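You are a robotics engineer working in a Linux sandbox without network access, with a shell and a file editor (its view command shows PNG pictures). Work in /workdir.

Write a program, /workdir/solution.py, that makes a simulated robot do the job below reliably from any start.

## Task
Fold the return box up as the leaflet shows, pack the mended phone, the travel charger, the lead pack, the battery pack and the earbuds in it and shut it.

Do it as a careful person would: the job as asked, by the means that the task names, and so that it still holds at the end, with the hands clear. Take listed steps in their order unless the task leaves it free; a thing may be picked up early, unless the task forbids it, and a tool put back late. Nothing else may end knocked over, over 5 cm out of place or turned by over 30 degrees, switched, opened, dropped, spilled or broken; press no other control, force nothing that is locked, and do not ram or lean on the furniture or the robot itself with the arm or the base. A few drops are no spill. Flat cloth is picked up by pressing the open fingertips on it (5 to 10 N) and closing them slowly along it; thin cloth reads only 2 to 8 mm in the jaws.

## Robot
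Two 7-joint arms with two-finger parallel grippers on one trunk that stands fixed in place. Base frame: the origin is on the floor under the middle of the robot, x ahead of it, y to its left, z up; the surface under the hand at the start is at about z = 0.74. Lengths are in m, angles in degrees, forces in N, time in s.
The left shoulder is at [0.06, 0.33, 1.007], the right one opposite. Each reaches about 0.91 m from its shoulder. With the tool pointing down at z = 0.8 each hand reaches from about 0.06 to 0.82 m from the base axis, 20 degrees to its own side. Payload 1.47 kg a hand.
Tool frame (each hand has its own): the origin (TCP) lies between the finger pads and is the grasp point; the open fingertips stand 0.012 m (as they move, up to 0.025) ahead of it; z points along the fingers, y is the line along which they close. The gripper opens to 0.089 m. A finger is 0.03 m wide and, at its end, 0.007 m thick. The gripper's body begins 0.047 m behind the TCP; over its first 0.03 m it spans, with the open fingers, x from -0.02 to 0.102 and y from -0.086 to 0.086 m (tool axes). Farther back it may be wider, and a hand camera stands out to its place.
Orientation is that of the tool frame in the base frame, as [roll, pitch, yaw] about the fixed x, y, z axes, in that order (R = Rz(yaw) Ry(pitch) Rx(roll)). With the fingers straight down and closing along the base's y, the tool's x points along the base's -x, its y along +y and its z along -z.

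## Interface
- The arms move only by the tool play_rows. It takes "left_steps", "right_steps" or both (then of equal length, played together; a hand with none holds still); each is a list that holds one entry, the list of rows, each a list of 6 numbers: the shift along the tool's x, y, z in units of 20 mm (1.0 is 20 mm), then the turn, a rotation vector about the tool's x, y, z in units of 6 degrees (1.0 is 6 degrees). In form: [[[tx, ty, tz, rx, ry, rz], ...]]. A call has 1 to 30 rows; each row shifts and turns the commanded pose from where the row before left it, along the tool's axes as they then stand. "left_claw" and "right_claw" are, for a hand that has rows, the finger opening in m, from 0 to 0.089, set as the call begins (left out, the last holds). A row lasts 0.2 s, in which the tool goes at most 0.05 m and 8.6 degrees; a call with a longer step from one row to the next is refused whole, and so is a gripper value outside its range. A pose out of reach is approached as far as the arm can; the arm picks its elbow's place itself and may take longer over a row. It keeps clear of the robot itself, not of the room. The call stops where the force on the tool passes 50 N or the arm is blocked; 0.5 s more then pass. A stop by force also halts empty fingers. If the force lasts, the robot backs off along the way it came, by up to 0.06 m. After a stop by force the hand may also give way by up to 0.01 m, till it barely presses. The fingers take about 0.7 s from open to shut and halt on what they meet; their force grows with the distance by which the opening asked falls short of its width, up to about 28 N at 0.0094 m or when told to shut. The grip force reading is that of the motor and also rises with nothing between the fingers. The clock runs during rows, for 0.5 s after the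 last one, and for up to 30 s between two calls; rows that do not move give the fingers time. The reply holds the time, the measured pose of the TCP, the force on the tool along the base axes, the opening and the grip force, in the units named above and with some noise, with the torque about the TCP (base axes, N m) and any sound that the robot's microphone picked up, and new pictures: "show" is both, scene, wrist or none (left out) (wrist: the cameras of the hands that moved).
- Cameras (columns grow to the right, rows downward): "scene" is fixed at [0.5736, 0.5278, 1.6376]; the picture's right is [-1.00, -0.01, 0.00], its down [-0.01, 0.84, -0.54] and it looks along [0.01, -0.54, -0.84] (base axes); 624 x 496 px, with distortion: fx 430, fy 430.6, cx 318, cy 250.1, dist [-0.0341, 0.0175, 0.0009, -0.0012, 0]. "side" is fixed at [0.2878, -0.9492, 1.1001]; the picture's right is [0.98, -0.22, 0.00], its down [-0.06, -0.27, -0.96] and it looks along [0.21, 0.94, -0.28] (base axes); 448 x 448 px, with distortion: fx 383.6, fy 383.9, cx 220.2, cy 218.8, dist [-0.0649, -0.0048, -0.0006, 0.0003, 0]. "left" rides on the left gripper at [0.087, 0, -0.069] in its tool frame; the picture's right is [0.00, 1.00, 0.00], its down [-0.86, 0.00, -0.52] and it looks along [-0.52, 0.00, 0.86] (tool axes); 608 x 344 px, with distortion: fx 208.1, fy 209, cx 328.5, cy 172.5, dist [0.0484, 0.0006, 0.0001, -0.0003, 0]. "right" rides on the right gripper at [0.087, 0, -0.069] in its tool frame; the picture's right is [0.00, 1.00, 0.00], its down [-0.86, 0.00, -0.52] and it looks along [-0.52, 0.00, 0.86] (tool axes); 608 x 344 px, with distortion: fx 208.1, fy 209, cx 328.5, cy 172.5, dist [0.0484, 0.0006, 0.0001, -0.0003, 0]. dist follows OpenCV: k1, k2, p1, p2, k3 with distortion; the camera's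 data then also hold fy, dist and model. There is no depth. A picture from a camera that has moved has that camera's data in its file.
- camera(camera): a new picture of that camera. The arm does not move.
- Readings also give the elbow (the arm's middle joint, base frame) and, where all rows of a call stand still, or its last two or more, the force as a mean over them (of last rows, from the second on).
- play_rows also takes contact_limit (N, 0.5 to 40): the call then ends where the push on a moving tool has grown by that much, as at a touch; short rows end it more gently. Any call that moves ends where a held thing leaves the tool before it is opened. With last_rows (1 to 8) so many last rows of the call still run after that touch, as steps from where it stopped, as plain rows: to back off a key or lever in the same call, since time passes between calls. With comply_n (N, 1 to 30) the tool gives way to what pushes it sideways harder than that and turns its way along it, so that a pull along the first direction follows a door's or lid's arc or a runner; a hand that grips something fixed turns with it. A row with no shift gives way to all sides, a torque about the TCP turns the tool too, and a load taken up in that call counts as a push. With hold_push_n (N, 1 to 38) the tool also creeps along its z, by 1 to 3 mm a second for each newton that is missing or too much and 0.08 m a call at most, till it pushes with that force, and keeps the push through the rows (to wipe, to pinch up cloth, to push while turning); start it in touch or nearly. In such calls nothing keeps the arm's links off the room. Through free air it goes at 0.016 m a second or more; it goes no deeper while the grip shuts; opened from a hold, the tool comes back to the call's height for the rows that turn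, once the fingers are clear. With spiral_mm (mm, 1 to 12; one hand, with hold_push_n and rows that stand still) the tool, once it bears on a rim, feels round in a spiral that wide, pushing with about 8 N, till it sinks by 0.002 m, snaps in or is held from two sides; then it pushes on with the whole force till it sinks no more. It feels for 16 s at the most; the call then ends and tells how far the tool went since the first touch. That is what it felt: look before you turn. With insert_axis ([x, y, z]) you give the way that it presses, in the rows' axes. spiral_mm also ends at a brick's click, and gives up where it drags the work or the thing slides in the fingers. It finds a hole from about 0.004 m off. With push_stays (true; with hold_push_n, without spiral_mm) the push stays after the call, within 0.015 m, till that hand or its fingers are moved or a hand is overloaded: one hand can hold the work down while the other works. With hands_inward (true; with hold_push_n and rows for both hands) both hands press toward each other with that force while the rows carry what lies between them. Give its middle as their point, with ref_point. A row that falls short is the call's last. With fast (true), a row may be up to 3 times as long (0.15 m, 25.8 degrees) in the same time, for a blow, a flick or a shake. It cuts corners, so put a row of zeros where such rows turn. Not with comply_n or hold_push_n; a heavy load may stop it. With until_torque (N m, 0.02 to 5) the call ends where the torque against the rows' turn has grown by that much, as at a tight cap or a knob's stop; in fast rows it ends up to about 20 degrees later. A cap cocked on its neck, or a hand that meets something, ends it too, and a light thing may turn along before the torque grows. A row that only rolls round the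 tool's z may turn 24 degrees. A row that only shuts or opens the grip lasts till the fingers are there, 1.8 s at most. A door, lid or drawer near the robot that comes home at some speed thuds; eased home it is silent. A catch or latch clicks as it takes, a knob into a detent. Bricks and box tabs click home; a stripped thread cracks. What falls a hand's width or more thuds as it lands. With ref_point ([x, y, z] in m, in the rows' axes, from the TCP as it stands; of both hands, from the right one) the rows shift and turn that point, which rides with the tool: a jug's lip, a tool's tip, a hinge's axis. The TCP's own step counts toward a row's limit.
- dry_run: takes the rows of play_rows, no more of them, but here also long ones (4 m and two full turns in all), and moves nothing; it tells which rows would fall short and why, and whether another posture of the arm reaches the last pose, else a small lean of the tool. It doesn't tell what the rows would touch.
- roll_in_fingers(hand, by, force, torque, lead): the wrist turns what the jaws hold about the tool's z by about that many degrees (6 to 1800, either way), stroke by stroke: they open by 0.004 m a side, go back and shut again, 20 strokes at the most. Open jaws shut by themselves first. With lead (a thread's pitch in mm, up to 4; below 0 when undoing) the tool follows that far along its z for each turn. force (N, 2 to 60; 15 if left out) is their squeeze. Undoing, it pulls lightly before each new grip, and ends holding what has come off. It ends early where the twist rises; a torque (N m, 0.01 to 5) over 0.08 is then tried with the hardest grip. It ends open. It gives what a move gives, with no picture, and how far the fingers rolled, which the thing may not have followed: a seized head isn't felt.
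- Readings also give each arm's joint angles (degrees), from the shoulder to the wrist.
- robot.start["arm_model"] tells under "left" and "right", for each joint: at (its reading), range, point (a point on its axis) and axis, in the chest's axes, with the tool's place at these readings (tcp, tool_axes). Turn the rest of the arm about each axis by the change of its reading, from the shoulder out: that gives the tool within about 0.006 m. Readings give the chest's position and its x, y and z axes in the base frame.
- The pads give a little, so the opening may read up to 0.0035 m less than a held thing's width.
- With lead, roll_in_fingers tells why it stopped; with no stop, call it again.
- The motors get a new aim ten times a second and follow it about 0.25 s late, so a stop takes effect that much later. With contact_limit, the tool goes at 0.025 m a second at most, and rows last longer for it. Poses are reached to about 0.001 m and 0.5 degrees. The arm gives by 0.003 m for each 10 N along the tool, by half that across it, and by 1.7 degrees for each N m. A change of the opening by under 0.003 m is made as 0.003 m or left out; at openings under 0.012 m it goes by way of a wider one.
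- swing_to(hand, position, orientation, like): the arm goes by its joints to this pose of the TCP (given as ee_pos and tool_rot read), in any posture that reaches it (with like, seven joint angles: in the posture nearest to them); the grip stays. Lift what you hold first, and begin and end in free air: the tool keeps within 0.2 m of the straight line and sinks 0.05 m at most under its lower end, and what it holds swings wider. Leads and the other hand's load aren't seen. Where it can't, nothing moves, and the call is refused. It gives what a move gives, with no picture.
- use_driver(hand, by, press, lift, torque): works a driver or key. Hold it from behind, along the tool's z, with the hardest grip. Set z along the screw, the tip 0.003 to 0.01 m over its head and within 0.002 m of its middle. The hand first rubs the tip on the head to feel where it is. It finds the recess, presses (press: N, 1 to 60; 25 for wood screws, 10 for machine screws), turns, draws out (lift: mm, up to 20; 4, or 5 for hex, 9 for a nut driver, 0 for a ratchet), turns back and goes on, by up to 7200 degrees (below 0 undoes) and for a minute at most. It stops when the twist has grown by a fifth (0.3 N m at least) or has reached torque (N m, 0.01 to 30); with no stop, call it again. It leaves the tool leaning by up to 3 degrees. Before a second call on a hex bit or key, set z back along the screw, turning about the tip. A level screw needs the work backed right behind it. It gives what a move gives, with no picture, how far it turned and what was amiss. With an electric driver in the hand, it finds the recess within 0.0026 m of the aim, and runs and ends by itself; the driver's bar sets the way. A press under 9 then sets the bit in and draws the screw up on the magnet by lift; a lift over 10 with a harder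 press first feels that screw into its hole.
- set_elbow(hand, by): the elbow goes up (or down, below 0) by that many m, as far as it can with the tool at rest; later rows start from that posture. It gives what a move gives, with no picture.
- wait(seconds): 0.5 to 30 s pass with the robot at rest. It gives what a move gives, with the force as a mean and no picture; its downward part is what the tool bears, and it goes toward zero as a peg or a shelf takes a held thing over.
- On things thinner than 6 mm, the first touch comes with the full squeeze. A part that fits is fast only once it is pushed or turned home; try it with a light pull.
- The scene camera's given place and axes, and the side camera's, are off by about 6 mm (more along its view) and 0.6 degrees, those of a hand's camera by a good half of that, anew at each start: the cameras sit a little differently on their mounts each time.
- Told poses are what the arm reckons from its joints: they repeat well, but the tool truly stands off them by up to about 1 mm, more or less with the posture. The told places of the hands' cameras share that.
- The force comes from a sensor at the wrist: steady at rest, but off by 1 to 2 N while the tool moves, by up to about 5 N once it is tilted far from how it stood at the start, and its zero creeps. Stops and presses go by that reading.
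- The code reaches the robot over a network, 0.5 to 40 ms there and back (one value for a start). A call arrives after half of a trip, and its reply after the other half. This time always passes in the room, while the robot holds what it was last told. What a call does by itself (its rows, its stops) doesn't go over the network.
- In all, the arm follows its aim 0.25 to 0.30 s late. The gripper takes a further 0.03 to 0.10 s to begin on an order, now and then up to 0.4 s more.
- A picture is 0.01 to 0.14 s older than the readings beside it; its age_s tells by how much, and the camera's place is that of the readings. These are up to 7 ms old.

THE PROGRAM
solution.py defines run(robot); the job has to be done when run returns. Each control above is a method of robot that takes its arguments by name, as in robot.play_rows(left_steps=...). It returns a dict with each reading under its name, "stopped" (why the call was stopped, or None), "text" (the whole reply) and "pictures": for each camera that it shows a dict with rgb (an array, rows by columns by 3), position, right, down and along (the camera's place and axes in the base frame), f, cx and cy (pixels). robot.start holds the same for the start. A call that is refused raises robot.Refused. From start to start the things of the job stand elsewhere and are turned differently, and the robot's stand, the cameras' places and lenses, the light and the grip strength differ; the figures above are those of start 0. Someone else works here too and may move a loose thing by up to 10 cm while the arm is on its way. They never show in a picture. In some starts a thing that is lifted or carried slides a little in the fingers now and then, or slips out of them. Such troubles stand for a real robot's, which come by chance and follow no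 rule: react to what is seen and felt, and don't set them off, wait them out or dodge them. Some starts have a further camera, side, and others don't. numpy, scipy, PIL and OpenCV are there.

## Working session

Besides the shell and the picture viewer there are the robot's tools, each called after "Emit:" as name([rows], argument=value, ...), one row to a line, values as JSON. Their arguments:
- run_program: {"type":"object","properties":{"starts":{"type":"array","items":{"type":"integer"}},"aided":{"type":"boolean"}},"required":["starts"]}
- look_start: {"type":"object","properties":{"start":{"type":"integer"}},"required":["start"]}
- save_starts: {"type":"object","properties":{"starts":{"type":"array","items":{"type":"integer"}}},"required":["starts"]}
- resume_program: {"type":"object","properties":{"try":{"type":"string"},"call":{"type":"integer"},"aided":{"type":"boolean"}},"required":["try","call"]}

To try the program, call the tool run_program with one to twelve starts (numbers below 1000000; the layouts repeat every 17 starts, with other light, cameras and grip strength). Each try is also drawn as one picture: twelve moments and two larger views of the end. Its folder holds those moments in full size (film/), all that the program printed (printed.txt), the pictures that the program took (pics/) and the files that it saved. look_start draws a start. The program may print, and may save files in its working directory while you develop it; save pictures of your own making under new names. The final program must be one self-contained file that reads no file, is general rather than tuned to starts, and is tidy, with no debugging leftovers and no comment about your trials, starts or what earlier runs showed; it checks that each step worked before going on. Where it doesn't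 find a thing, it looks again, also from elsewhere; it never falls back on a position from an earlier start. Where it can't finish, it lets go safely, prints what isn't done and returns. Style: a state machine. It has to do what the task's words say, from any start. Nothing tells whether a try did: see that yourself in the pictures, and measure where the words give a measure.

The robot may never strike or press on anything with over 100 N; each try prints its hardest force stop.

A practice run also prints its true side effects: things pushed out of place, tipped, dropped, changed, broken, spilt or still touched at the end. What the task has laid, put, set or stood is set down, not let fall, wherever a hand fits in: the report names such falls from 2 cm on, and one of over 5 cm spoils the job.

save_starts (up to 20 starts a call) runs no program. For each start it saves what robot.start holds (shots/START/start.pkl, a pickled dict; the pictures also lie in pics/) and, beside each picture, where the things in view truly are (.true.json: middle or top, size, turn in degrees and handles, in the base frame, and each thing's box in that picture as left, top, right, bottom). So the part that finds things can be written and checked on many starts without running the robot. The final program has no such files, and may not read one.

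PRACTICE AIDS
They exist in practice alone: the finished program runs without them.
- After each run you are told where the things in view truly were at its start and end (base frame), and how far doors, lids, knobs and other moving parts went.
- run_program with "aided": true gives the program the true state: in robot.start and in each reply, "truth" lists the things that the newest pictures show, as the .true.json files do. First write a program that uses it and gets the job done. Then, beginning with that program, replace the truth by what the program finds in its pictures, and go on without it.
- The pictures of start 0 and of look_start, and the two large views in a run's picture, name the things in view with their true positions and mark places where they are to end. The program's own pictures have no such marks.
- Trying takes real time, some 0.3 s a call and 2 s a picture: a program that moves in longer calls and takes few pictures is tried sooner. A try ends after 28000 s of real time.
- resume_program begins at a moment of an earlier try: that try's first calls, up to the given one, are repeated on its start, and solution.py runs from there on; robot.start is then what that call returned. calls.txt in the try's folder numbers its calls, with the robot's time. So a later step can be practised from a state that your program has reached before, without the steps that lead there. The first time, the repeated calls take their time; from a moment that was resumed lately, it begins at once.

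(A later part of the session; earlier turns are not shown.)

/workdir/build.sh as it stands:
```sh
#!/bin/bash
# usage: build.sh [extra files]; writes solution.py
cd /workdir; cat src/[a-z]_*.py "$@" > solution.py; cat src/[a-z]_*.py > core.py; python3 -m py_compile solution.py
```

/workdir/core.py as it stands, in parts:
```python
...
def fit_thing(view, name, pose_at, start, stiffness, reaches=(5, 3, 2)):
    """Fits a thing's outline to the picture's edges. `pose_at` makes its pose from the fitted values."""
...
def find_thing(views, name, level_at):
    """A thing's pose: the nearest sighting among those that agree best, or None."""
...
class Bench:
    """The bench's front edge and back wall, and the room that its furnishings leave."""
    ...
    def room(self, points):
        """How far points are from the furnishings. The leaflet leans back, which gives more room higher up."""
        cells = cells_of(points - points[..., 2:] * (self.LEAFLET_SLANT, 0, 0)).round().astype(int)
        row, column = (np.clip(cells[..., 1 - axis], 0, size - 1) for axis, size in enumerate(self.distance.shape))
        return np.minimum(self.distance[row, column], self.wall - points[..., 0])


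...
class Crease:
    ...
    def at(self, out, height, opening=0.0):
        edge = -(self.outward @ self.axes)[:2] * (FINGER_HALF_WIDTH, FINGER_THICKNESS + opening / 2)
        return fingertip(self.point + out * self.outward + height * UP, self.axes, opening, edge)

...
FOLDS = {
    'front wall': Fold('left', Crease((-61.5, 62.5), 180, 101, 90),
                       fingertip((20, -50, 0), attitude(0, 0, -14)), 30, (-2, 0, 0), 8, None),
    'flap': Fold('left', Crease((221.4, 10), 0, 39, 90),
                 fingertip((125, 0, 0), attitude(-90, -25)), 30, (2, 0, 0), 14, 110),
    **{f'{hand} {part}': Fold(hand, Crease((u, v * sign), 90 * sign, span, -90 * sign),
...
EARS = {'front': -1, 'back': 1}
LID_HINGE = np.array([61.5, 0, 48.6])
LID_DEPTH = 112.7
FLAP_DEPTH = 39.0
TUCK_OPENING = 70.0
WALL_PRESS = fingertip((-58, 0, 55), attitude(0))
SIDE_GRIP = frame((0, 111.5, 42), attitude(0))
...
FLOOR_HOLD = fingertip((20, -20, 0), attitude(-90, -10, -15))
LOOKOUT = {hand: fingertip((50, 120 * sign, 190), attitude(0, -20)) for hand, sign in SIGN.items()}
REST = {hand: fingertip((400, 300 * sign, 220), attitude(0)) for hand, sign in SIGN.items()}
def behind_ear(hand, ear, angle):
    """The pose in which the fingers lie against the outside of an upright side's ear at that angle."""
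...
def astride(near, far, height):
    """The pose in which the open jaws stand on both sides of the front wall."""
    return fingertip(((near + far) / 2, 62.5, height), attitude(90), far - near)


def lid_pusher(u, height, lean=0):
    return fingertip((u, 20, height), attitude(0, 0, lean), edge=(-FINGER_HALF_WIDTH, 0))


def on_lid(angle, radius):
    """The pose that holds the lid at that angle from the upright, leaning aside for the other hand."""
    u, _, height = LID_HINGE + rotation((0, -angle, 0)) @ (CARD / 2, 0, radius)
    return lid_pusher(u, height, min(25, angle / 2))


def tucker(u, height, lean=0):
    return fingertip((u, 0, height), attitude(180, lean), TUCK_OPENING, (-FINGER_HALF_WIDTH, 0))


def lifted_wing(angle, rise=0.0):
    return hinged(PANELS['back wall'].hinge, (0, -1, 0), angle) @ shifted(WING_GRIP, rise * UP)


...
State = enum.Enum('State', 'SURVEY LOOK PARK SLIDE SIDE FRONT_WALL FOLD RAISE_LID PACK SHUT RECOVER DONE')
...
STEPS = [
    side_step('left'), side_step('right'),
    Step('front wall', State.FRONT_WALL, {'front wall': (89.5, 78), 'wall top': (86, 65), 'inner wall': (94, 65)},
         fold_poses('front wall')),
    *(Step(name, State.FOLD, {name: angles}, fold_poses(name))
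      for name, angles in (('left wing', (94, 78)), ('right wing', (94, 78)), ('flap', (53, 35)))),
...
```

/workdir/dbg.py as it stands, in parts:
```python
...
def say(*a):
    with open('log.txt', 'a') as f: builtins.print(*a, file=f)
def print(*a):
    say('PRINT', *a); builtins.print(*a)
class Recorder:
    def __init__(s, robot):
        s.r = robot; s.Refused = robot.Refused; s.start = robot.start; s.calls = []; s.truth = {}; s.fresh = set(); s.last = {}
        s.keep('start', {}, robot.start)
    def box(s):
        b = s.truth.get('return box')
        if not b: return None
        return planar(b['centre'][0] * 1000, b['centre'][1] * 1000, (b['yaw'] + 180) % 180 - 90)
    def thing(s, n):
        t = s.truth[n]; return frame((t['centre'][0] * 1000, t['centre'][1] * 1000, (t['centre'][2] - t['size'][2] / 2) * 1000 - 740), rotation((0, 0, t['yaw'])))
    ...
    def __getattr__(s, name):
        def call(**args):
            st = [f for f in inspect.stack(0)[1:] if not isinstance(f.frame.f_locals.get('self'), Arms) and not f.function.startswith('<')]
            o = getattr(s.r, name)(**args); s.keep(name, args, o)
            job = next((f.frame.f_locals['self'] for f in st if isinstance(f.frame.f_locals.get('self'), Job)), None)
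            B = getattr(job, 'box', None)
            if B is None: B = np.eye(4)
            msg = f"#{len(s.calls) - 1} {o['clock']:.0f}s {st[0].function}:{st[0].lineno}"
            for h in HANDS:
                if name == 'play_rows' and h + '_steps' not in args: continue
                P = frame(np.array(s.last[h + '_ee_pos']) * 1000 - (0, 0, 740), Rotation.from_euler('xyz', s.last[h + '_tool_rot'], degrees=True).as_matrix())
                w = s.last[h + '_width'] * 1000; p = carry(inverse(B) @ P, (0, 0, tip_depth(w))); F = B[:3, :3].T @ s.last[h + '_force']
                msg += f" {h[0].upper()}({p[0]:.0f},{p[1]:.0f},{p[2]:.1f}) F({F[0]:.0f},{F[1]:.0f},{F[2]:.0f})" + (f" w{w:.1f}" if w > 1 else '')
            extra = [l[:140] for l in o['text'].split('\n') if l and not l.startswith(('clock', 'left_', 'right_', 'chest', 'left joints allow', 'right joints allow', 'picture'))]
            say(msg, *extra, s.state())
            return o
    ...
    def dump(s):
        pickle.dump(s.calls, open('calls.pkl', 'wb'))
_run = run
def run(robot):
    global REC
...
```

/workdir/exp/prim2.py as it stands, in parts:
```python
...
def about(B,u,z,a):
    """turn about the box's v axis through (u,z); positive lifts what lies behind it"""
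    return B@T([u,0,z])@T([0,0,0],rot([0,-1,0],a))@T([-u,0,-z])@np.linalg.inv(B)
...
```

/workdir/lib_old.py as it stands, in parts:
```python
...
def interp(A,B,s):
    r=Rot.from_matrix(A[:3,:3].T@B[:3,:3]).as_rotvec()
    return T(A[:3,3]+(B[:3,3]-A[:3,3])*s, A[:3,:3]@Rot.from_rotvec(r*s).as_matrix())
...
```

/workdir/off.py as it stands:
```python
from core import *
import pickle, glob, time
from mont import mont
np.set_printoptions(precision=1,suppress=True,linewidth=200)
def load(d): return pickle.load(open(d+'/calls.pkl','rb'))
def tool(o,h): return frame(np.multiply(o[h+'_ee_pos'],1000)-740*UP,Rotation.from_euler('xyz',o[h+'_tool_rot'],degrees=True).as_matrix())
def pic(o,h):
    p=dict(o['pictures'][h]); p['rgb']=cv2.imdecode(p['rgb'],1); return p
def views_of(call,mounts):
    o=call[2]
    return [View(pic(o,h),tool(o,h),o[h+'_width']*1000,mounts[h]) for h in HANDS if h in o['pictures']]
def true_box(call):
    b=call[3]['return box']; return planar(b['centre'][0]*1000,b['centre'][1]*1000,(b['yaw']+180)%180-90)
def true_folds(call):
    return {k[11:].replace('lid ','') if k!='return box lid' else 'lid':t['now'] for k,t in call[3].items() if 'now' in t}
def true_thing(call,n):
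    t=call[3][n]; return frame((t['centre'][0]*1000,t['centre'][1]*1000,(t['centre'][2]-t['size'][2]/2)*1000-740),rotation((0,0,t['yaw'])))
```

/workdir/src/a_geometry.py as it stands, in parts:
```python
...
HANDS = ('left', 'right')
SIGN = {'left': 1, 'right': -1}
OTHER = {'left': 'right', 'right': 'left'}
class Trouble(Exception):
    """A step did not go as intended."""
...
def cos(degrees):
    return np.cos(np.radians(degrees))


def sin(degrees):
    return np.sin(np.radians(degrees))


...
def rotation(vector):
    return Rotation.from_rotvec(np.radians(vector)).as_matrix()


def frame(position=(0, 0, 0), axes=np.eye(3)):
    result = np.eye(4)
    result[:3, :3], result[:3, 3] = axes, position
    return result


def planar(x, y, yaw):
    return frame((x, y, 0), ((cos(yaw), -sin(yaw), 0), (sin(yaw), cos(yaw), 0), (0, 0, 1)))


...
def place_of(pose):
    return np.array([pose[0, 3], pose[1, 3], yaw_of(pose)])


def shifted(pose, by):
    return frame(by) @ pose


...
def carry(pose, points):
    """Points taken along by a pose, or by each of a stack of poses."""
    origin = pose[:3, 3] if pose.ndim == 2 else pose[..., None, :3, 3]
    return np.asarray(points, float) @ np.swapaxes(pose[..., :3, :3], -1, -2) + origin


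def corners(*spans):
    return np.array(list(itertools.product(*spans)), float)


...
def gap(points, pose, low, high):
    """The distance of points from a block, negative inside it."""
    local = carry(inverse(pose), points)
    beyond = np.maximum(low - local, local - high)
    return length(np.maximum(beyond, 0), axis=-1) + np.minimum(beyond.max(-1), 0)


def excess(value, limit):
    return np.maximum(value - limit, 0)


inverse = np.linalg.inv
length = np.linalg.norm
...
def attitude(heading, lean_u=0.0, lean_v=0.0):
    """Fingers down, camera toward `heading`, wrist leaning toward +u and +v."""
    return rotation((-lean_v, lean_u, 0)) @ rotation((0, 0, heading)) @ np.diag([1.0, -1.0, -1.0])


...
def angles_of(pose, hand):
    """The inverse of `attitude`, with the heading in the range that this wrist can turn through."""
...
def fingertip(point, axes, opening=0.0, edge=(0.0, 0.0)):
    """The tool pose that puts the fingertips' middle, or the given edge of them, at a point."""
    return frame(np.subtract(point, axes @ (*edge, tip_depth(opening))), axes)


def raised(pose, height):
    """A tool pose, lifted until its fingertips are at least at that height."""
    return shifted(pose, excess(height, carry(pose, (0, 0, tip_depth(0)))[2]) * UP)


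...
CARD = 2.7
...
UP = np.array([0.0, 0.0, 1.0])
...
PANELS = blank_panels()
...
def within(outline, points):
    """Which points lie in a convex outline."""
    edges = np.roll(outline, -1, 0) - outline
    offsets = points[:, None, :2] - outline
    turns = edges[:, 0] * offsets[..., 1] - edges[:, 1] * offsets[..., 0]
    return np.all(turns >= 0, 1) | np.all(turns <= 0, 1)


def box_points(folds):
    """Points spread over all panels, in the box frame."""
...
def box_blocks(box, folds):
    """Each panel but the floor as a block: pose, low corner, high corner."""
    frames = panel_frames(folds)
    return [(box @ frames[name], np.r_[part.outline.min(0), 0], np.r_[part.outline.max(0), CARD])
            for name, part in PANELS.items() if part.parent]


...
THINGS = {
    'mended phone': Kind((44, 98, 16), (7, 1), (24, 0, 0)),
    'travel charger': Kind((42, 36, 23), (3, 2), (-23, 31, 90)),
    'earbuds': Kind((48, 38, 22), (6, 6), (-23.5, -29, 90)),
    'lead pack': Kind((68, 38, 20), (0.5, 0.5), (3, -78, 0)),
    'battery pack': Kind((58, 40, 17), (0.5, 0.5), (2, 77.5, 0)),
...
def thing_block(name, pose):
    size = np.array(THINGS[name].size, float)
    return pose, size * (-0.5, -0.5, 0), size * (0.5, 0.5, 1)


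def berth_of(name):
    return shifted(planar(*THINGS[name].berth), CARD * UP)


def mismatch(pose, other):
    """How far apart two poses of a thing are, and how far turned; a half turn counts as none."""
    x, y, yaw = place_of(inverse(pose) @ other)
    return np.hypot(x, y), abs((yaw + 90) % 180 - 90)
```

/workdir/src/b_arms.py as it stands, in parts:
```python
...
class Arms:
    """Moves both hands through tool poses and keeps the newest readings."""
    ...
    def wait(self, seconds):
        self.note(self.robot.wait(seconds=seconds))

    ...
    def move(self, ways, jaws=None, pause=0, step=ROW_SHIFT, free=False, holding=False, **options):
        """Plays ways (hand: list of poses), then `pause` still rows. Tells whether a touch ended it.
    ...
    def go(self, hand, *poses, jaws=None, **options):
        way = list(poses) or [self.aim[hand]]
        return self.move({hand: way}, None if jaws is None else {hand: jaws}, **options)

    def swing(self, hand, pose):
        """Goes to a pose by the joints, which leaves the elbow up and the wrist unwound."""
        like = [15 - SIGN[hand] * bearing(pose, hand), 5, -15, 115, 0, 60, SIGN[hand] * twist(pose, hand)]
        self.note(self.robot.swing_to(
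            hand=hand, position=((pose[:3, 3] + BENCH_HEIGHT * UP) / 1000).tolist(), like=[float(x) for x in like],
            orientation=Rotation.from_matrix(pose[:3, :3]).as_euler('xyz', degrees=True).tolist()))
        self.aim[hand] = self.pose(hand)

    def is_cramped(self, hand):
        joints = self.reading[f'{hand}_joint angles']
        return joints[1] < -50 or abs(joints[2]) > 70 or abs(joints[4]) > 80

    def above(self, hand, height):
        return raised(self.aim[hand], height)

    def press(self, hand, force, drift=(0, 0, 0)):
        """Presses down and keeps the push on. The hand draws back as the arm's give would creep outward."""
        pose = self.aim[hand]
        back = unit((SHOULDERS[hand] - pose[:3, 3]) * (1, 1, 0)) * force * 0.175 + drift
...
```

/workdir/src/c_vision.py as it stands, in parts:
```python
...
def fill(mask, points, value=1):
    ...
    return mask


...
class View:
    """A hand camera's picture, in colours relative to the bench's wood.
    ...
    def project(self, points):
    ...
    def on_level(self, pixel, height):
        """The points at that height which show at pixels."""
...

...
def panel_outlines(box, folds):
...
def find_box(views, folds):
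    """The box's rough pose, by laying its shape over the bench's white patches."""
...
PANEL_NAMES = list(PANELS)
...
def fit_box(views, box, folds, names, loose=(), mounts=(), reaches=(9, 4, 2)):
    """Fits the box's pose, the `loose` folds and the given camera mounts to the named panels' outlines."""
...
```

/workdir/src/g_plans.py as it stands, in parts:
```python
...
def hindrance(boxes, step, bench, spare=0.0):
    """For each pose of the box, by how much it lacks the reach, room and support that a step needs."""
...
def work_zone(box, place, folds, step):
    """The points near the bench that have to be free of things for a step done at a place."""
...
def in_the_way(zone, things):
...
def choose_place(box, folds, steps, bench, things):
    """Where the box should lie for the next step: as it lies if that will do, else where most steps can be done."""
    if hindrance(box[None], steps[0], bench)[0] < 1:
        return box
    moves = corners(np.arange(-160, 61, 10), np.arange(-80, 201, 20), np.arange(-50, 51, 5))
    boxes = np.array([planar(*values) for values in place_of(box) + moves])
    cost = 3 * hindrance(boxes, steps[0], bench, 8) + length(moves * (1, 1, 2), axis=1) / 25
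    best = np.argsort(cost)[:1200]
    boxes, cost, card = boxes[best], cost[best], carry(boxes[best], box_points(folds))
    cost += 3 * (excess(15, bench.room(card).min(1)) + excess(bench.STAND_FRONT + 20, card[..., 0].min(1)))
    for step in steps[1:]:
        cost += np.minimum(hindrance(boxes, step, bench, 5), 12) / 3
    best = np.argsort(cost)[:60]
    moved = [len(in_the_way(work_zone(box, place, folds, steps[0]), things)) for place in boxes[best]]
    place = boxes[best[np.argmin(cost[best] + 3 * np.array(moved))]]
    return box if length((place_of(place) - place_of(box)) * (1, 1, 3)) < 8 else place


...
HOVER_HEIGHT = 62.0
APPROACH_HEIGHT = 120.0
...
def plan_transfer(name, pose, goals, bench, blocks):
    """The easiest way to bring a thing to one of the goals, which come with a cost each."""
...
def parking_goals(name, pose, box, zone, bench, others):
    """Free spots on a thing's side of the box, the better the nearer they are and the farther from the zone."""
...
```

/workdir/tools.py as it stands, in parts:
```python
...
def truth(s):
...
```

```bash
cd /workdir && python3 - <<'E'
p='src/g_plans.py'; s=open(p).read()
s=s.replace('''    moves = corners(np.arange(-160, 61, 10), np.arange(-80, 201, 20), np.arange(-50, 51, 5))
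    boxes = np.array([planar(*values) for values in place_of(box) + moves])
    cost = 3 * hindrance(boxes, steps[0], bench, 8) + length(moves * (1, 1, 2), axis=1) / 25
''','''    places = corners(bench.edge + np.arange(65, 260, 8), np.arange(-120, 201, 20), np.arange(-16, 41, 4))
    boxes = np.array([planar(*values) for values in places])
    cost = 3 * hindrance(boxes, steps[0], bench, 8) + length((places - place_of(box)) * (1, 1, 2), axis=1) / 25
''')
open(p,'w').write(s)
p='src/c_vision.py'; s=open(p).read()
s=s.rstrip('\n')+'''


def cover(views, box, folds):
    """How much more card than bench the pictures show inside the box's shape."""
    outlines, total = panel_outlines(box, folds), 0
    splits = np.cumsum([len(outline) for outline in outlines])[:-1]
    for view in views:
        shape = np.zeros_like(view.clear)
        for pixels in np.split(view.project(np.concatenate(outlines)), splits):
            fill(shape, pixels)
        total += np.sum(view.card, where=shape & view.clear > 0)
    return total


def scan_folds(views, box, folds, expected):
    """The angles of some creases that explain the pictures best; what they leave open stays as expected."""
    def merit(angles):
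        return cover(views, box, {**folds, **angles}) - 0.6 * sum(abs(angles[name] - expected[name]) for name in angles)

    results = []
    for angles in (expected, {name: folds.get(name, 0) for name in expected}):
        for spread, pitch in ((60, 12), (12, 3)):
            for name in expected:
                angles = max(({**angles, name: angle} for angle in angles[name] + np.arange(-spread, spread + 1, pitch)
                              if -2 < angle < 125), key=merit)
        results.append(angles)
    return max(results, key=merit)
'''
open(p,'w').write(s)
E
cat > src/h_job.py <<'E'


# ---------------------------------------------------------------- the job

class Job:
    """A state machine. After every action LOOK checks the result and chooses the next action."""

    TRIES_PER_STEP = 4
    TROUBLES_ALLOWED = 25
    CREASE_DWELL = 6

    def __init__(self, robot):
        self.robot, self.arms = robot, Arms(robot)
        self.mounts = {hand: np.zeros(6) for hand in HANDS}
        self.box = self.bench = self.place = self.zone = None
        self.folds, self.things, self.packed = {}, {}, set()
        self.steps, self.tries, self.unchecked = list(STEPS), Counter(), False

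    @property
    def step(self):
        return self.steps[0]

    def run(self):
        actions = {State.SURVEY: self.survey, State.LOOK: self.look, State.PARK: self.park, State.SLIDE: self.slide,
                   State.SIDE: self.fold_side, State.FRONT_WALL: self.fold_front_wall, State.FOLD: self.fold_panel,
                   State.RAISE_LID: self.raise_lid, State.PACK: self.pack, State.SHUT: self.shut,
                   State.RECOVER: self.recover}
        state = State.SURVEY
        while state is not State.DONE:
            try:
                state = actions[state]()
            except (Trouble, self.robot.Refused) as trouble:
                print(f'{state.name} ({self.step.name}): {trouble}')
                self.tries['troubles'] += 1
                state = State.RECOVER if self.tries['troubles'] <= self.TROUBLES_ALLOWED else State.DONE
        self.finish()

    def recover(self):
        """Lets go and lifts the hands, one after the other."""
        for hand in sorted(HANDS, key=lambda hand: abs(self.arms.force(hand)[2])):
            self.arms.aim[hand] = self.arms.pose(hand)
            opening = self.arms.opening(hand)
            if opening > 1:
                self.arms.go(hand, jaws=opening + 8, pause=3)
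            self.arms.go(hand, self.arms.above(hand, 170), step=25, free=True)
        return State.LOOK if self.bench else State.SURVEY

    def finish(self):
        try:
            if self.steps:
                print('Not done:', ', '.join(step.name for step in self.steps))
                self.recover()
            self.arms.move({hand: [REST[hand]] for hand in HANDS})
        except (Trouble, self.robot.Refused) as trouble:
            print(f'The hands did not reach their rest: {trouble}')

    # ------------------------------------------------------------ moving about the box

    def follow(self, hand, *poses, **options):
        return self.arms.go(hand, *(self.box @ pose for pose in poses), **options)

    def together(self, ways, jaws=None, **options):
        return self.arms.move({hand: [self.box @ pose for pose in way] for hand, way in ways.items()}, jaws, **options)

    def felt(self, hand):
        return self.arms.force(hand) @ self.box[:3, :3]

    def lift(self, height):
        self.arms.move({hand: [self.arms.above(hand, height)] for hand in HANDS}, free=True)

    # ------------------------------------------------------------ looking

    def view(self, hand, picture=None):
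        picture = picture or self.arms.picture(hand)
        return View(picture, self.arms.pose(hand), self.arms.opening(hand), self.mounts[hand])

    def views_from(self, poses):
        self.arms.move({hand: [pose] for hand, pose in poses.items()}, dict.fromkeys(poses, 0), pause=2, free=True)
        return [self.view(hand) for hand in poses]

    def level_at(self, spot):
        """The height at which a thing would lie at a spot, or None where none can."""
        if within(PANELS['floor'].outline, carry(inverse(self.box), [spot]))[0]:
            return CARD
        if self.bench is None:
            return 0 if 200 < spot[0] < 900 and abs(spot[1]) < 600 else None
        return 0 if spot[0] > self.bench.edge and self.bench.room(spot * (1, 1, 0)) > -15 else None

    def notice(self, views):
        for name in THINGS:
            pose = find_thing(views, name, self.level_at)
            phone = self.things.get('mended phone') if name == 'travel charger' else None
            if pose is not None and (phone is None or gap(pose[:3, 3], *thing_block('mended phone', phone)) > 5):
                self.things[name] = pose

    def track(self, views):
        """Follows the box through the small shifts that working on it brings about."""
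        self.box, _ = fit_box(views, self.box, self.folds, PANEL_NAMES, reaches=(12, 5, 2))

    def survey(self):
        """Finds the blank, the things and the bench's room, and how the hand cameras sit on their mounts."""
        start = self.robot.start['pictures']
        views = [self.view(hand, None if self.tries['troubles'] else start.get(hand)) for hand in HANDS]
        for hand in sorted(HANDS, key=lambda hand: SIGN[hand] * self.arms.aim[hand][1, 3]):
            self.arms.swing(hand, REST[hand])
        views += self.views_from(REST)
        views += self.views_from({hand: fingertip((510, 170 * SIGN[hand], 210), attitude(0, -36)) for hand in HANDS})
        self.box = find_box(views, {})
        if self.box is None:
            raise Trouble('the blank is not in sight')
        views += self.views_from({hand: self.box @ LOOKOUT[hand] for hand in HANDS})
        views += self.views_from({hand: self.box @ fingertip((10, 115 * SIGN[hand], 90), attitude(0)) for hand in HANDS})
        self.box, _ = fit_box(views, self.box, {}, PANEL_NAMES, mounts=list(self.mounts.values()))
        self.notice(views[2:-2])
        self.bench = Bench(views, self.box, self.things)
        return State.LOOK

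    def overview(self):
        self.lift(100)
        views = self.views_from({hand: self.box @ LOOKOUT[hand] for hand in HANDS})
        for hand in HANDS:
            if self.arms.is_cramped(hand):
                self.arms.swing(hand, self.box @ LOOKOUT[hand])
        for view in views:
            rows, columns = np.indices(view.clear.shape)
            spots = view.on_level(np.stack([columns, rows], -1), 0)
            view.card[self.bench.room(spots) < 8] = 0
        return views

    def locate(self, views):
        """Measures the box's pose, and the creases that were last worked on."""
        expected = {name: angles[0] for name, angles in self.step.folds.items()} if self.unchecked else {}
        self.box, _ = fit_box(views, self.box, {**self.folds, **expected}, PANEL_NAMES)
        if expected:
            self.folds.update(scan_folds(views, self.box, self.folds, expected))
            self.box, _ = fit_box(views, self.box, self.folds, PANEL_NAMES)
        self.unchecked = False

    def step_is_done(self):
        if self.step.state is State.PACK:
            return self.packed == set(THINGS)
        return all(self.is_folded(name) for name in self.step.folds)

    def is_folded(self, name):
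        return self.folds.get(name, 0) >= self.step.folds[name][1]

    def is_in_berth(self, name):
        if name not in self.things:
            return False
        away, turned = mismatch(self.box @ berth_of(name), self.things[name])
        return away < 5 and turned < 8

    def look(self):
        views = self.overview()
        self.locate(views)
        self.things.update({name: self.box @ berth_of(name) for name in self.packed})
        if self.step.state is not State.SHUT:
            self.notice(views)
            self.packed = {name for name in THINGS if self.is_in_berth(name)}
        if self.step_is_done():
            self.steps.pop(0)
        if not self.steps or self.tries[self.step.name] >= self.TRIES_PER_STEP:
            return State.DONE
        loose = {name: pose for name, pose in self.things.items() if name not in self.packed}
        may_slide = self.is_upright('left side') and not self.folds.get('back wall') and self.tries['slide', self.step.name] < 3
        self.place = choose_place(self.box, self.folds, self.steps, self.bench, loose) if may_slide else self.box
        self.zone = work_zone(self.box, self.place, self.folds, self.step)
        if in_the_way(self.zone, loose):
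            return State.PARK
        if self.place is not self.box:
            return State.SLIDE
        if self.step.folds:
            self.tries[self.step.name] += 1
            self.unchecked = True
        return self.step.state

    def is_upright(self, name):
        return self.folds.get(name, 0) > 70

    # ------------------------------------------------------------ folding

    def hold(self, fold):
        """Holds the blank down with one hand and brings the other over the panel's edge."""
        holder, beside = OTHER[fold.hand], fold.crease.beside
        self.together({holder: [raised(fold.hold, height) for height in (90, 25, 11, 5)],
                       fold.hand: [beside(90), beside(30)]}, dict.fromkeys(HANDS, 0))
        self.arms.press(holder, fold.force, self.box[:3, :3] @ fold.drift)
        self.track([self.view(hand) for hand in HANDS])

    def engage(self, hand, crease, preload, level=None):
        """Pushes a fingertip straight against a flat panel's cut edge, so that friction will take the edge along.

        Returns the shift of the hand's aim that gives this push, and the force as it reads without any.
        """
        if self.follow(hand, crease.beside(3), contact_limit=6):
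            raise Trouble('something lies beside the panel')
        self.follow(hand, pause=2)
        zero = self.felt(hand)
        if level is None:
            for level in (-0.5, -1.5, -2.5):
                self.follow(hand, crease.beside(level), pause=2)
                bearing_force = (self.felt(hand) - zero)[2]
                if bearing_force > 0.8:
                    break
            level += excess(bearing_force, 1.2) / 3.3
        shift = level * UP - crease.outward * preload / 1.7
        self.follow(hand, crease.at(crease.span + 1, level), shifted(crease.at(crease.span, 0), shift), pause=2)
        for _ in range(3):
            force = self.felt(hand) - zero
            error = (force - crease.outward * preload) * (1, 1, 0)
            if length(error) < 2 and force[2] < 3:
                break
            shift += error / 2.2 + UP * excess(force[2], 1.5) / 4
            self.follow(hand, shifted(crease.at(crease.span, 0), shift), pause=2)
        return shift, zero

    def bend(self, name):
        """Breaks a panel's crease by its edge, gets under the edge and bends the panel over."""
        hand, crease, *_, preload, peak = FOLDS[name]
        span, grip = crease.span, crease.span - 9
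        for attempt in range(3):
            if attempt or self.folds.get(name, 0) < 12:
                shift, zero = self.engage(hand, crease, preload + 2 * attempt)
                self.follow(hand, *(shifted(crease.arc(angle, span), shift * (1 + angle / 250))
                                    for angle in (3, 8, 15, 23, 32)), pause=1)
            self.follow(hand, crease.beside(16), crease.beside(5), crease.beside(2), pause=2)
            zero = self.felt(hand)
            self.follow(hand, *(crease.at(span * cos(angle) - np.interp(angle, (45, 90), (5, 0)),
                                          max(1.5, span * sin(angle) - 9))
                                for angle in (15, 22, 30, 38, 48, 58, 70, 82)), pause=2)
            if length(self.felt(hand) - zero) > 1.2:
                break
            self.follow(hand, crease.at(10, span + 12), crease.beside(span + 12), crease.beside(30))
        else:
            raise Trouble(f'the {name} does not come up')
        self.follow(hand, *(crease.arc(angle, grip) for angle in (*np.arange(95, peak - 8, 13), peak - 7, peak)), pause=1)
        if peak > 120:
            self.arms.wait(self.CREASE_DWELL)
        self.follow(hand, *(crease.arc(angle, grip) for angle in np.arange(peak - 18, 100, -18)),
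                    crease.arc(85, span - 4), crease.arc(72, span + 3), raised(crease.arc(72, span + 20), 75), pause=1)

    def fold_panel(self):
        self.hold(FOLDS[self.step.name])
        self.bend(self.step.name)
        return State.LOOK

    def fold_side(self):
        """Stands a side up and bends both its ears inward."""
        name, hand = self.step.name, FOLDS[self.step.name].hand
        self.hold(FOLDS[name])
        if not self.is_folded(name):
            self.bend(name)
            self.folds[name] = self.step.folds[name][0]
            self.track([self.view(hand), self.view(OTHER[hand])])
        for ear in EARS:
            if not self.is_folded(f'{hand} {ear} ear'):
                start = behind_ear(hand, ear, -55)
                self.arms.go(hand, self.arms.above(hand, 75))
                self.follow(hand, raised(start, 75), raised(start, 22), start,
                            *(behind_ear(hand, ear, angle) for angle in np.linspace(-35, 142, 12)))
                self.arms.wait(4)
                self.follow(hand, *(behind_ear(hand, ear, angle) for angle in (127, 112, 97)),
                            raised(behind_ear(hand, ear, 97), 75))
        return State.LOOK

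    def fold_front_wall(self):
        """Stands the front wall up, rolls its inner half over the ears and clicks the tabs into the floor."""
        fold = FOLDS['front wall']
        hand, crease, span = fold.hand, fold.crease, fold.crease.span

        def arc(angle, radius):
            return crease.at(radius * cos(angle), radius * sin(angle))

        def over_top(angle, radius, opening=0):
            return crease.at(radius * cos(angle) - 1, 48.4 + radius * sin(angle), opening)

        self.hold(fold)
        shift, _ = self.engage(hand, crease, fold.preload)
        self.follow(hand, *(shifted(arc(angle, span - np.interp(angle, (0, 5, 12, 20, 26), (0, 1, 4, 8, 12))), shift)
                            for angle in (2, 5, 8, 12, 16, 20, 23, 26)), pause=1)
        self.follow(hand, arc(18, span), crease.at(span + 8, 25), pause=2)
        self.track([self.view(hand), self.view(OTHER[hand])])
        shift, zero = self.engage(hand, crease, 6, level=1.5)
        for angles in ((3, 7, 12, 17, 22), (28, 35, 42, 50, 60, 70, 80, 90, 100)):
            self.follow(hand, *(shifted(arc(angle, span - np.interp(angle, (0, 12, 22, 42, 60, 100), (0, 6, 12, 20, 24, 21))),
                                        shift * np.interp(angle, (30, 70), (1, 0))) for angle in angles), pause=2)
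        self.follow(hand, over_top(125, 38), over_top(140, 40), pause=2)
        if length(self.felt(hand) - zero) < 0.8:
            raise Trouble('the front wall does not come up')
        self.follow(hand, over_top(140, 40, 58), jaws=58, pause=2)
        self.follow(hand, over_top(155, 41, 58), over_top(170, 41, 58), over_top(180, 42, 58))
        for near, far, height in ((-83, -25, 40), (-74, -26, 36), (-66, -26, 32), (-64, -28, 25), (-65, -28, 14),
                                  (-65, -28, 6), (-66, -35, 6), (-66, -42, 6), (-65, -49, 6), (-63.5, -54, 6)):
            self.follow(hand, astride(near, far, height), jaws=far - near, pause=2)
            if (self.felt(hand) - zero)[2] > 25:
                raise Trouble('the inner wall does not go down')
        self.follow(hand, jaws=0, pause=3)
        self.follow(hand, astride(-64.5, -56, 6), pause=2)
        self.follow(hand, jaws=30, pause=3)
        self.arms.go(hand, self.arms.above(hand, 80))
        self.together({hand: [raised(WALL_PRESS, 80)], OTHER[hand]: [raised(fold.hold, 90), LOOKOUT[OTHER[hand]]]}, {hand: 0})
        self.follow(hand, raised(WALL_PRESS, 62), WALL_PRESS)
        self.arms.press(hand, 12)
        return State.LOOK

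    def raise_lid(self):
        """Takes the lid by a wing and swings it up far enough for the back wall to stay raised."""
        self.together({'right': [raised(FLOOR_HOLD, height) for height in (90, 25, 11, 5)],
                       'left': [lifted_wing(0, 90), lifted_wing(0, 50)]}, {'right': 0, 'left': 30})
        self.arms.press('right', 15)
        start = self.folds.get('back wall', 0)
        self.follow('left', lifted_wing(start, 50), lifted_wing(start, 20), lifted_wing(start), pause=1)
        self.follow('left', jaws=0, pause=3)
        self.follow('left', *(lifted_wing(angle) for angle in np.linspace(start, 84, 11)))
        self.arms.wait(2)
        self.follow('left', *(lifted_wing(angle) for angle in (72, 60, 50, 42)))
        self.follow('left', jaws=30, pause=3)
        self.follow('left', lifted_wing(42, 50), fingertip((100, 130, 170), attitude(0)))
        return State.LOOK

    def slide(self):
        """Takes the box by its left side and slides it to where the next step can be done."""
        self.tries['slide', self.step.name] += 1
        self.follow('left', shifted(SIDE_GRIP, 60 * UP), jaws=30)
        self.arms.go('right', REST['right'])
        self.follow('left', SIDE_GRIP, pause=1)
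        self.follow('left', jaws=0, pause=3)
        if not 0.3 < self.arms.opening('left') < 6:
            raise Trouble('the side is not between the fingers')
        way = [planar(*values) for values in np.linspace(place_of(self.box), place_of(self.place), 6)]
        self.arms.go('left', *(shifted(box @ SIDE_GRIP, UP) for box in way), step=12, pause=1)
        self.box = self.place
        self.follow('left', jaws=30, pause=3)
        return State.LOOK

    # ------------------------------------------------------------ carrying things

    def blocks_beside(self, name):
        return [thing_block(other, pose) for other, pose in self.things.items() if other != name]

    def plan(self, name, goals):
        return plan_transfer(name, self.things[name], goals, self.bench,
                             self.blocks_beside(name) + box_blocks(self.box, self.folds))

    def parking_plan(self, name):
        zone = np.r_[self.zone, carry(self.box, box_points(self.folds)), carry(self.place, box_points(self.folds))]
        return self.plan(name, parking_goals(name, self.things[name], self.box, zone, self.bench, self.blocks_beside(name)))

    def packing_plan(self, name):
        direct = self.plan(name, [(0, self.box @ berth_of(name) @ planar(0, 0, turn)) for turn in (0, 180)])
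        if direct.cost < 20 or self.tries['carry', name] > 1:
            return direct
        return min(direct, self.parking_plan(name), key=lambda transfer: transfer.cost)

    def park(self):
        loose = {name: pose for name, pose in self.things.items() if name not in self.packed}
        return self.transfer(in_the_way(self.zone, loose)[0], self.parking_plan)

    def pack(self):
        name = next(name for name in THINGS if name not in self.packed)
        if name not in self.things:
            self.search(name)
        return self.transfer(name, self.packing_plan)

    def search(self, name):
        for x, y, lean in ((380, 150, 0), (420, 380, -15), (520, 200, -36), (480, 380, -36)):
            self.notice(self.views_from({hand: fingertip((x, y * SIGN[hand], 230), attitude(0, lean)) for hand in HANDS}))
            if name in self.things:
                return
        raise Trouble(f'the {name} is not in sight')

    def gate(self, tool):
        """A tool pose drawn forward of the lid and the leaflet, where the hand has room to turn."""
        return shifted(tool, -excess(carry(inverse(self.box), tool[:3, 3])[0], 10) * self.box[:3, 0])

    def approach(self, name, plan_for):
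        """Brings the open jaws over a thing, following it if it turns out to lie elsewhere."""
        for _ in range(4):
            transfer, known = plan_for(name), self.things.pop(name)
            hand, tool = transfer.hand, known @ transfer.grip
            self.lift(APPROACH_HEIGHT)
            high = raised(tool, APPROACH_HEIGHT)
            self.arms.go(OTHER[hand], REST[OTHER[hand]])
            self.arms.go(hand, raised(self.gate(high), 150), high, raised(tool, HOVER_HEIGHT),
                         jaws=transfer.width + 16, pause=2, free=True)
            seen = find_thing([self.view(hand)], name, self.level_at)
            if seen is None:
                raise Trouble(f'the {name} is not where it was')
            self.things[name] = min((seen @ planar(0, 0, turn) for turn in (0, 180)), key=lambda pose: length(pose - known))
            away, turned = mismatch(known, seen)
            if away < 8 and turned < 10:
                return transfer
        raise Trouble(f'the {name} does not lie still')

    def transfer(self, name, plan_for):
        """Picks a thing up and sets it down at the goal of a plan."""
        _, hand, width, grip, goal = self.approach(name, plan_for)
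        self.tries['carry', name] += 1
        source = self.things.pop(name)
        tool = source @ grip
        self.arms.go(hand, raised(tool, 45), raised(tool, THINGS[name].size[2] + 10))
        if self.arms.go(hand, tool, contact_limit=6):
            raise Trouble(f'the fingers met something on the way down to the {name}')
        self.arms.go(hand, jaws=0, pause=4)
        if abs(self.arms.opening(hand) - width) > 5:
            raise Trouble(f'the {name} is not between the fingers')
        try:
            lifted = shifted(tool, 57 * UP)
            self.arms.go(hand, lifted, self.gate(lifted), shifted(goal @ grip, 55 * UP), pause=2, holding=True)
            grip = self.grip_as_seen(hand, name, grip)
            self.set_down(hand, goal @ grip, width)
        except Slipped:
            raise
        except Trouble:
            self.arms.go(hand, self.arms.above(hand, HOVER_HEIGHT), shifted(tool, 57 * UP), holding=True)
            self.set_down(hand, tool, width)
            raise
        self.things[name] = goal
        self.view(hand)
        return State.LOOK

    def grip_as_seen(self, hand, name, grip):
        """The tool's pose on a held thing, which may have slid or tipped between the pads."""
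        view = self.view(hand)

        def held(values):
            return view.tool @ frame((values[0], 0, values[1]), rotation((0, values[2], 0))) @ inverse(grip)

        sighting = fit_thing(view, name, held, (0, 0, 0), 0.3, (12, 6, 3))
        return inverse(sighting.pose) @ view.tool if sighting.support > 0.65 else grip

    def set_down(self, hand, tool, width):
        self.arms.go(hand, shifted(tool, 50 * UP), shifted(tool, 26 * UP), holding=True)
        self.arms.go(hand, shifted(tool, -1.5 * UP), contact_limit=3, holding=True)
        if (self.arms.pose(hand) - tool)[2, 3] > 9:
            raise Trouble('something is in the way of the load')
        self.arms.go(hand, jaws=width + 5, pause=3)
        self.arms.go(hand, self.arms.above(hand, 80), pause=1, free=True)

    # ------------------------------------------------------------ shutting

    def shut(self):
        """One hand pushes the lid over; the other keeps the box from sliding, then tucks the flap in."""
        self.together({'left': [lid_pusher(205, 175)], 'right': [tucker(-75, 120, -22)]},
                      {'left': 0, 'right': TUCK_OPENING})
        self.together({'left': [lid_pusher(205, 100), lid_pusher(195, 70)],
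                       'right': [tucker(-75, 40, -22), tucker(-63.5, 40, -22)]})
        self.follow('left', *(lid_pusher(59.5 + 159 * cos(angle), 159 * sin(angle) - 25) for angle in range(40, 91, 10)))
        self.follow('left', *(on_lid(angle, radius) for angle, radius in
                              ((10, 80), (20, 75), (30, 68), (40, 60), (50, 55), (56, 50), (60, 50))), pause=1)
        self.check_push('left', 15)
        hinge_u, _, hinge_height = LID_HINGE + rotation((0, -60, 0)) @ (0, 0, LID_DEPTH)
        self.follow('right', tucker(-90, 45, -22), tucker(-85, 78))
        self.follow('right', *(tucker(hinge_u - FLAP_DEPTH * sin(angle) - CARD / 2,
                                      max(54, hinge_height + FLAP_DEPTH * cos(angle) - 12))
                               for angle in (113, 122, 130, 138, 146, 154, 162)), pause=1)
        self.check_push('right', 20)
        for angle, u in ((66, -49), (72, -49), (78, -51)):
            self.together({'left': [on_lid(angle, 50)], 'right': [tucker(u, 54)]}, pause=1)
            self.check_push('left', 25)
        self.follow('right', tucker(-65, 56), tucker(-65, 85))
        self.follow('left', on_lid(84, 50))
        self.follow('right', tucker(-38, 85), tucker(-38, 65), tucker(-38, 56))
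        self.arms.press('right', 12)
        self.follow('left', lid_pusher(0, 100, 25))
        self.arms.wait(8)
        return State.LOOK

    def check_push(self, hand, limit):
        if length(self.arms.force(hand)) > limit:
            raise Trouble('the lid jams')


def run(robot):
    Job(robot).run()
E
python3 - <<'E'
p='/workdir/dbg.py'; s=open(p).read()
s=s.replace("            say(msg, *extra, s.state())","            if name != 'camera': say(msg, *extra, s.state())")
s=s.replace("_run = run\n",'''def true_folds():
    return {(k[11:].replace('lid ', '') if k != 'return box lid' else 'lid'): t['now'] for k, t in REC.truth.items() if 'now' in t}
ASSIST = True
def wrap(name, after):
    f = getattr(Job, name)
    def g(self, *a, **k):
        r = f(self, *a, **k)
        if REC.truth: after(self, r, *a)
        return r
    setattr(Job, name, g)
def _box(tag):
    def after(self, r, *a):
        e = place_of(inverse(REC.box()) @ self.box); tf = true_folds()
        bad = {k: (round(self.folds.get(k, 0)), round(v)) for k, v in tf.items() if abs(self.folds.get(k, 0) - v) > 8}
        say(f'  {tag} {self.step.name} err', e, bad)
        if ASSIST:
            if length(e[:2]) > 3 or abs(e[2]) > 1.5: say('  ASSIST box', tag, self.step.name, e); self.box = REC.box()
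            if tag == 'locate':
                for k, (nom, least) in self.step.folds.items():
                    if (self.folds.get(k, 0) >= least) != (tf[k] >= least): say('  ASSIST fold', k, self.folds.get(k, 0), tf[k]); self.folds[k] = tf[k]
    return after
wrap('track', _box('track')); wrap('locate', _box('locate'))
def _things(self, r, *a):
    say('  things', {n[:4]: '%.0f,%.0f' % mismatch(p, REC.thing(n)) for n, p in self.things.items() if n in REC.truth})
wrap('notice', _things)
def _grip(self, r, hand, name, grip):
    T = self.arms.pose(hand); f = lambda g: (T @ inverse(g))[:3, 3] - REC.thing(name)[:3, 3]
    say('  inhand', name, 'nominal err', f(grip), 'seen err', f(r), 'tilt', REC.truth[name]['tilt'], angles_of(T @ inverse(r) @ grip, hand)[1:])
wrap('grip_as_seen', _grip)
wrap('transfer', lambda self, r, name, p: say('  placed', name, place_of(inverse(self.things[name]) @ REC.thing(name)), 'tilt', REC.truth[name]['tilt']))
wrap('plan', lambda self, r, name, g: say('  plan', name, f'{r.cost:.0f}', r.hand, r.width, angles_of(self.things[name] @ r.grip, r.hand), place_of(r.goal)))
_look = Job.look
def look(self):
    st = _look(self)
    say('STATE', st.name, self.steps and self.step.name, 'call', len(REC.calls) - 1, f"{REC.last['clock']:.0f}s", place_of(self.box), '->' if st in (State.SLIDE, State.PARK) else '', place_of(self.place) if st in (State.SLIDE, State.PARK) else '', [np.round(REC.last[h + '_joint angles']).astype(int).tolist() for h in HANDS])
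    REC.jobs[len(REC.calls) - 1] = (st.name, pickle.dumps({k: (v.__dict__ if k == 'bench' else [t.name for t in v] if k == 'steps' else v) for k, v in self.__dict__.items() if k not in ('robot', 'arms')}))
    return st
Job.look = look
_run = run
''')
s=s.replace("s.last = {}\n","s.last = {}; s.jobs = {}\n")
s=s.replace("pickle.dump(s.calls, open('calls.pkl', 'wb'))","pickle.dump(s.calls, open('calls.pkl', 'wb')); pickle.dump(s.jobs, open('jobs.pkl', 'wb'))")
s=s.replace("not f.function.startswith('<')]","not f.function.startswith('<') and f.function not in ('follow', 'together', 'g', 'view', 'lift', 'views_from')]")
open(p,'w').write(s)
E
./build.sh dbg.py && python3 t6.py | cut -c1-260 | head -40
```

```text
0 edge 320.0 836.0 [567.   0.  31.]
    right side slide [457.  60.  16.] h0  0.6s
    front wall slide [433.  80.   8.] h0  0.4s
    packing  h0  | mend c3l w44 [117.  -0.  -0.] -270 | trav c15l w42 [40. -0. -0.] -180 | earb c7r w48 [35. -0. -0.] 180 | lead c4r w68 [82. -0. -0.] 90 | batt c4r w58 [111.  -0.  -0.] 90 0.5s
2 edge 376.0 896.0 [544. -44.  22.]
    right side  h0  park earb [ 633. -231.  -83.]->[ 620. -380.  -83.] c9r 0.1s
    front wall slide [521. -40.   8.] h0  0.4s
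    flap slide [449.  20.  20.] h0  park mend [603. 241. 157.]->[740. 260. 157.] c28l 0.5s
    raising the lid slide [449.  20.  12.] h0  0.4s
    packing  h0  | mend c8l w44 [-113.   -5.  -13.] -270 | trav c11l w42 [-163.  -13.   -4.] 0 | earb c9r w48 [  7. -14.  -2.] -0 | lead c4r w68 [80. -0. -0.] 90 | batt c5r w58 [23. -0. -0.] 90 0.5s
3 edge 372.0 892.0 [490.   8.  -3.]
    left side  h0  park mend [486. 217.  61.]->[500. 300.  -3.] c13l 0.1s
    flap slide [445.  40.  16.] h0  0.3s
    packing  h0  | mend c4l w44 [-93.  -0.  -0.] -90 | trav c6l w42 [-51.  -0.  -0.] -180 | earb c7r w48 [-2. -0. -0.] -0 | lead c4r w68 [38. -0. -0.] 90 | batt c5r w58 [ 2. -0. -0.] 270 0.4s
4 edge 276.0 792.0 [527.  -4. -10.]
    left wing slide [445.  40.  16.] h0  0.3s
    packing  h0  | mend c3l w44 [-82.  -0.  -0.] -270 | trav c4l w42 [-125.   -0.   -0.] -180 | earb c6r w48 [-111.   -0.   -0.] -0 | lead c3r w68 [168.  -0.  -0.] 90 | batt c4r w58 [16. -0. -0.] 90 0.5s
5 edge 420.0 944.0 [533.  39.  -8.]
    left side  h0  park mend [ 560.  284. -178.]->[ 620.  340. -178.] c9l 0.1s
    right side  h0  park lead [ 488. -175. -106.]->[ 480. -380. -106.] c6r 0.1s
    left wing slide [525.  40.  -4.] h0  0.3s
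    flap slide [509.  40.  36.] h0  0.4s
    raising the lid slide [493. 100.  16.] h0  0.4s
    packing  h0  | mend c20l w44 [-88.  -0.  -0.] -270 | trav c19l w42 [-61. -14.  24.] -180 | earb c7r w48 [18. -0. -0.] -0 | lead c4r w68 [-16.  -0.  -0.] 90 | batt c5r w58 [102.  -0.  -0.] 90 0.5s
6 edge 372.0 896.0 [506.  -4.   9.]
    left wing  h0  park mend [641. 231.  93.]->[580. 300.  93.] c11l 0.1s
    flap slide [445.  40.  16.] h0  0.4s
    packing  h0  | mend c6l w44 [ 3. -0. -0.] -90 | trav c4l w42 [-8. -0. -0.] -180 | earb c6r w48 [-76.  -0.  -0.] -0 | lead c4r w68 [17. -0. -0.] 270 | batt c5r w58 [-49.  -0.  -0.] 90 0.5s
7 edge 324.0 840.0 [498.  29.  19.]
    front wall slide [429.  80.   8.] h0  0.4s
    left wing  h0  park trav [575. 285. -83.]->[400. 380. -83.] c8l 0.1s
    packing  h0  | mend c4l w44 [89. -0. -0.] -270 | trav c3l w42 [ 7. -0. -0.] -180 | earb c13r w48 [88. -0. -0.] -0 | lead c4r w68 [108.  -0.  -0.] 90 | batt c5r w58 [-110.   -0.   -0.] 90 0.5s
8 edge 220.0 740.0 [393. 117.  11.]
    front wall  h0  0.0s
    packing  h0  | mend c4l w44 [112.  -0.  -0.] -90 | trav c17l w42 [160.  26. -10.] -180 | earb c7r w48 [81. -0. -0.] 180 | lead c4r w68 [-118.   -0.   -0.] 90 | batt c4r w58 [121.  -0.  -0.] 90 0.5s
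12 edge 268.0 792.0 [500. -79.  24.]
    front wall slide [397.  20.   0.] h0  0.4s
    packing  h0  | mend c3l w44 [-56.  -0.  -0.] -270 | trav c19l w42 [-137.   20.   19.] -180 | earb c6r w48 [26. -0. -0.] 0 | lead c3r w68 [19. -0. -0.] 90 | batt c4r w58 [ 0. -0. -0.] 90 0.5s
14 edge 272.0 792.0 [473. -32.  33.]
    right side slide [417.  20.   8.] h0  0.5s
```

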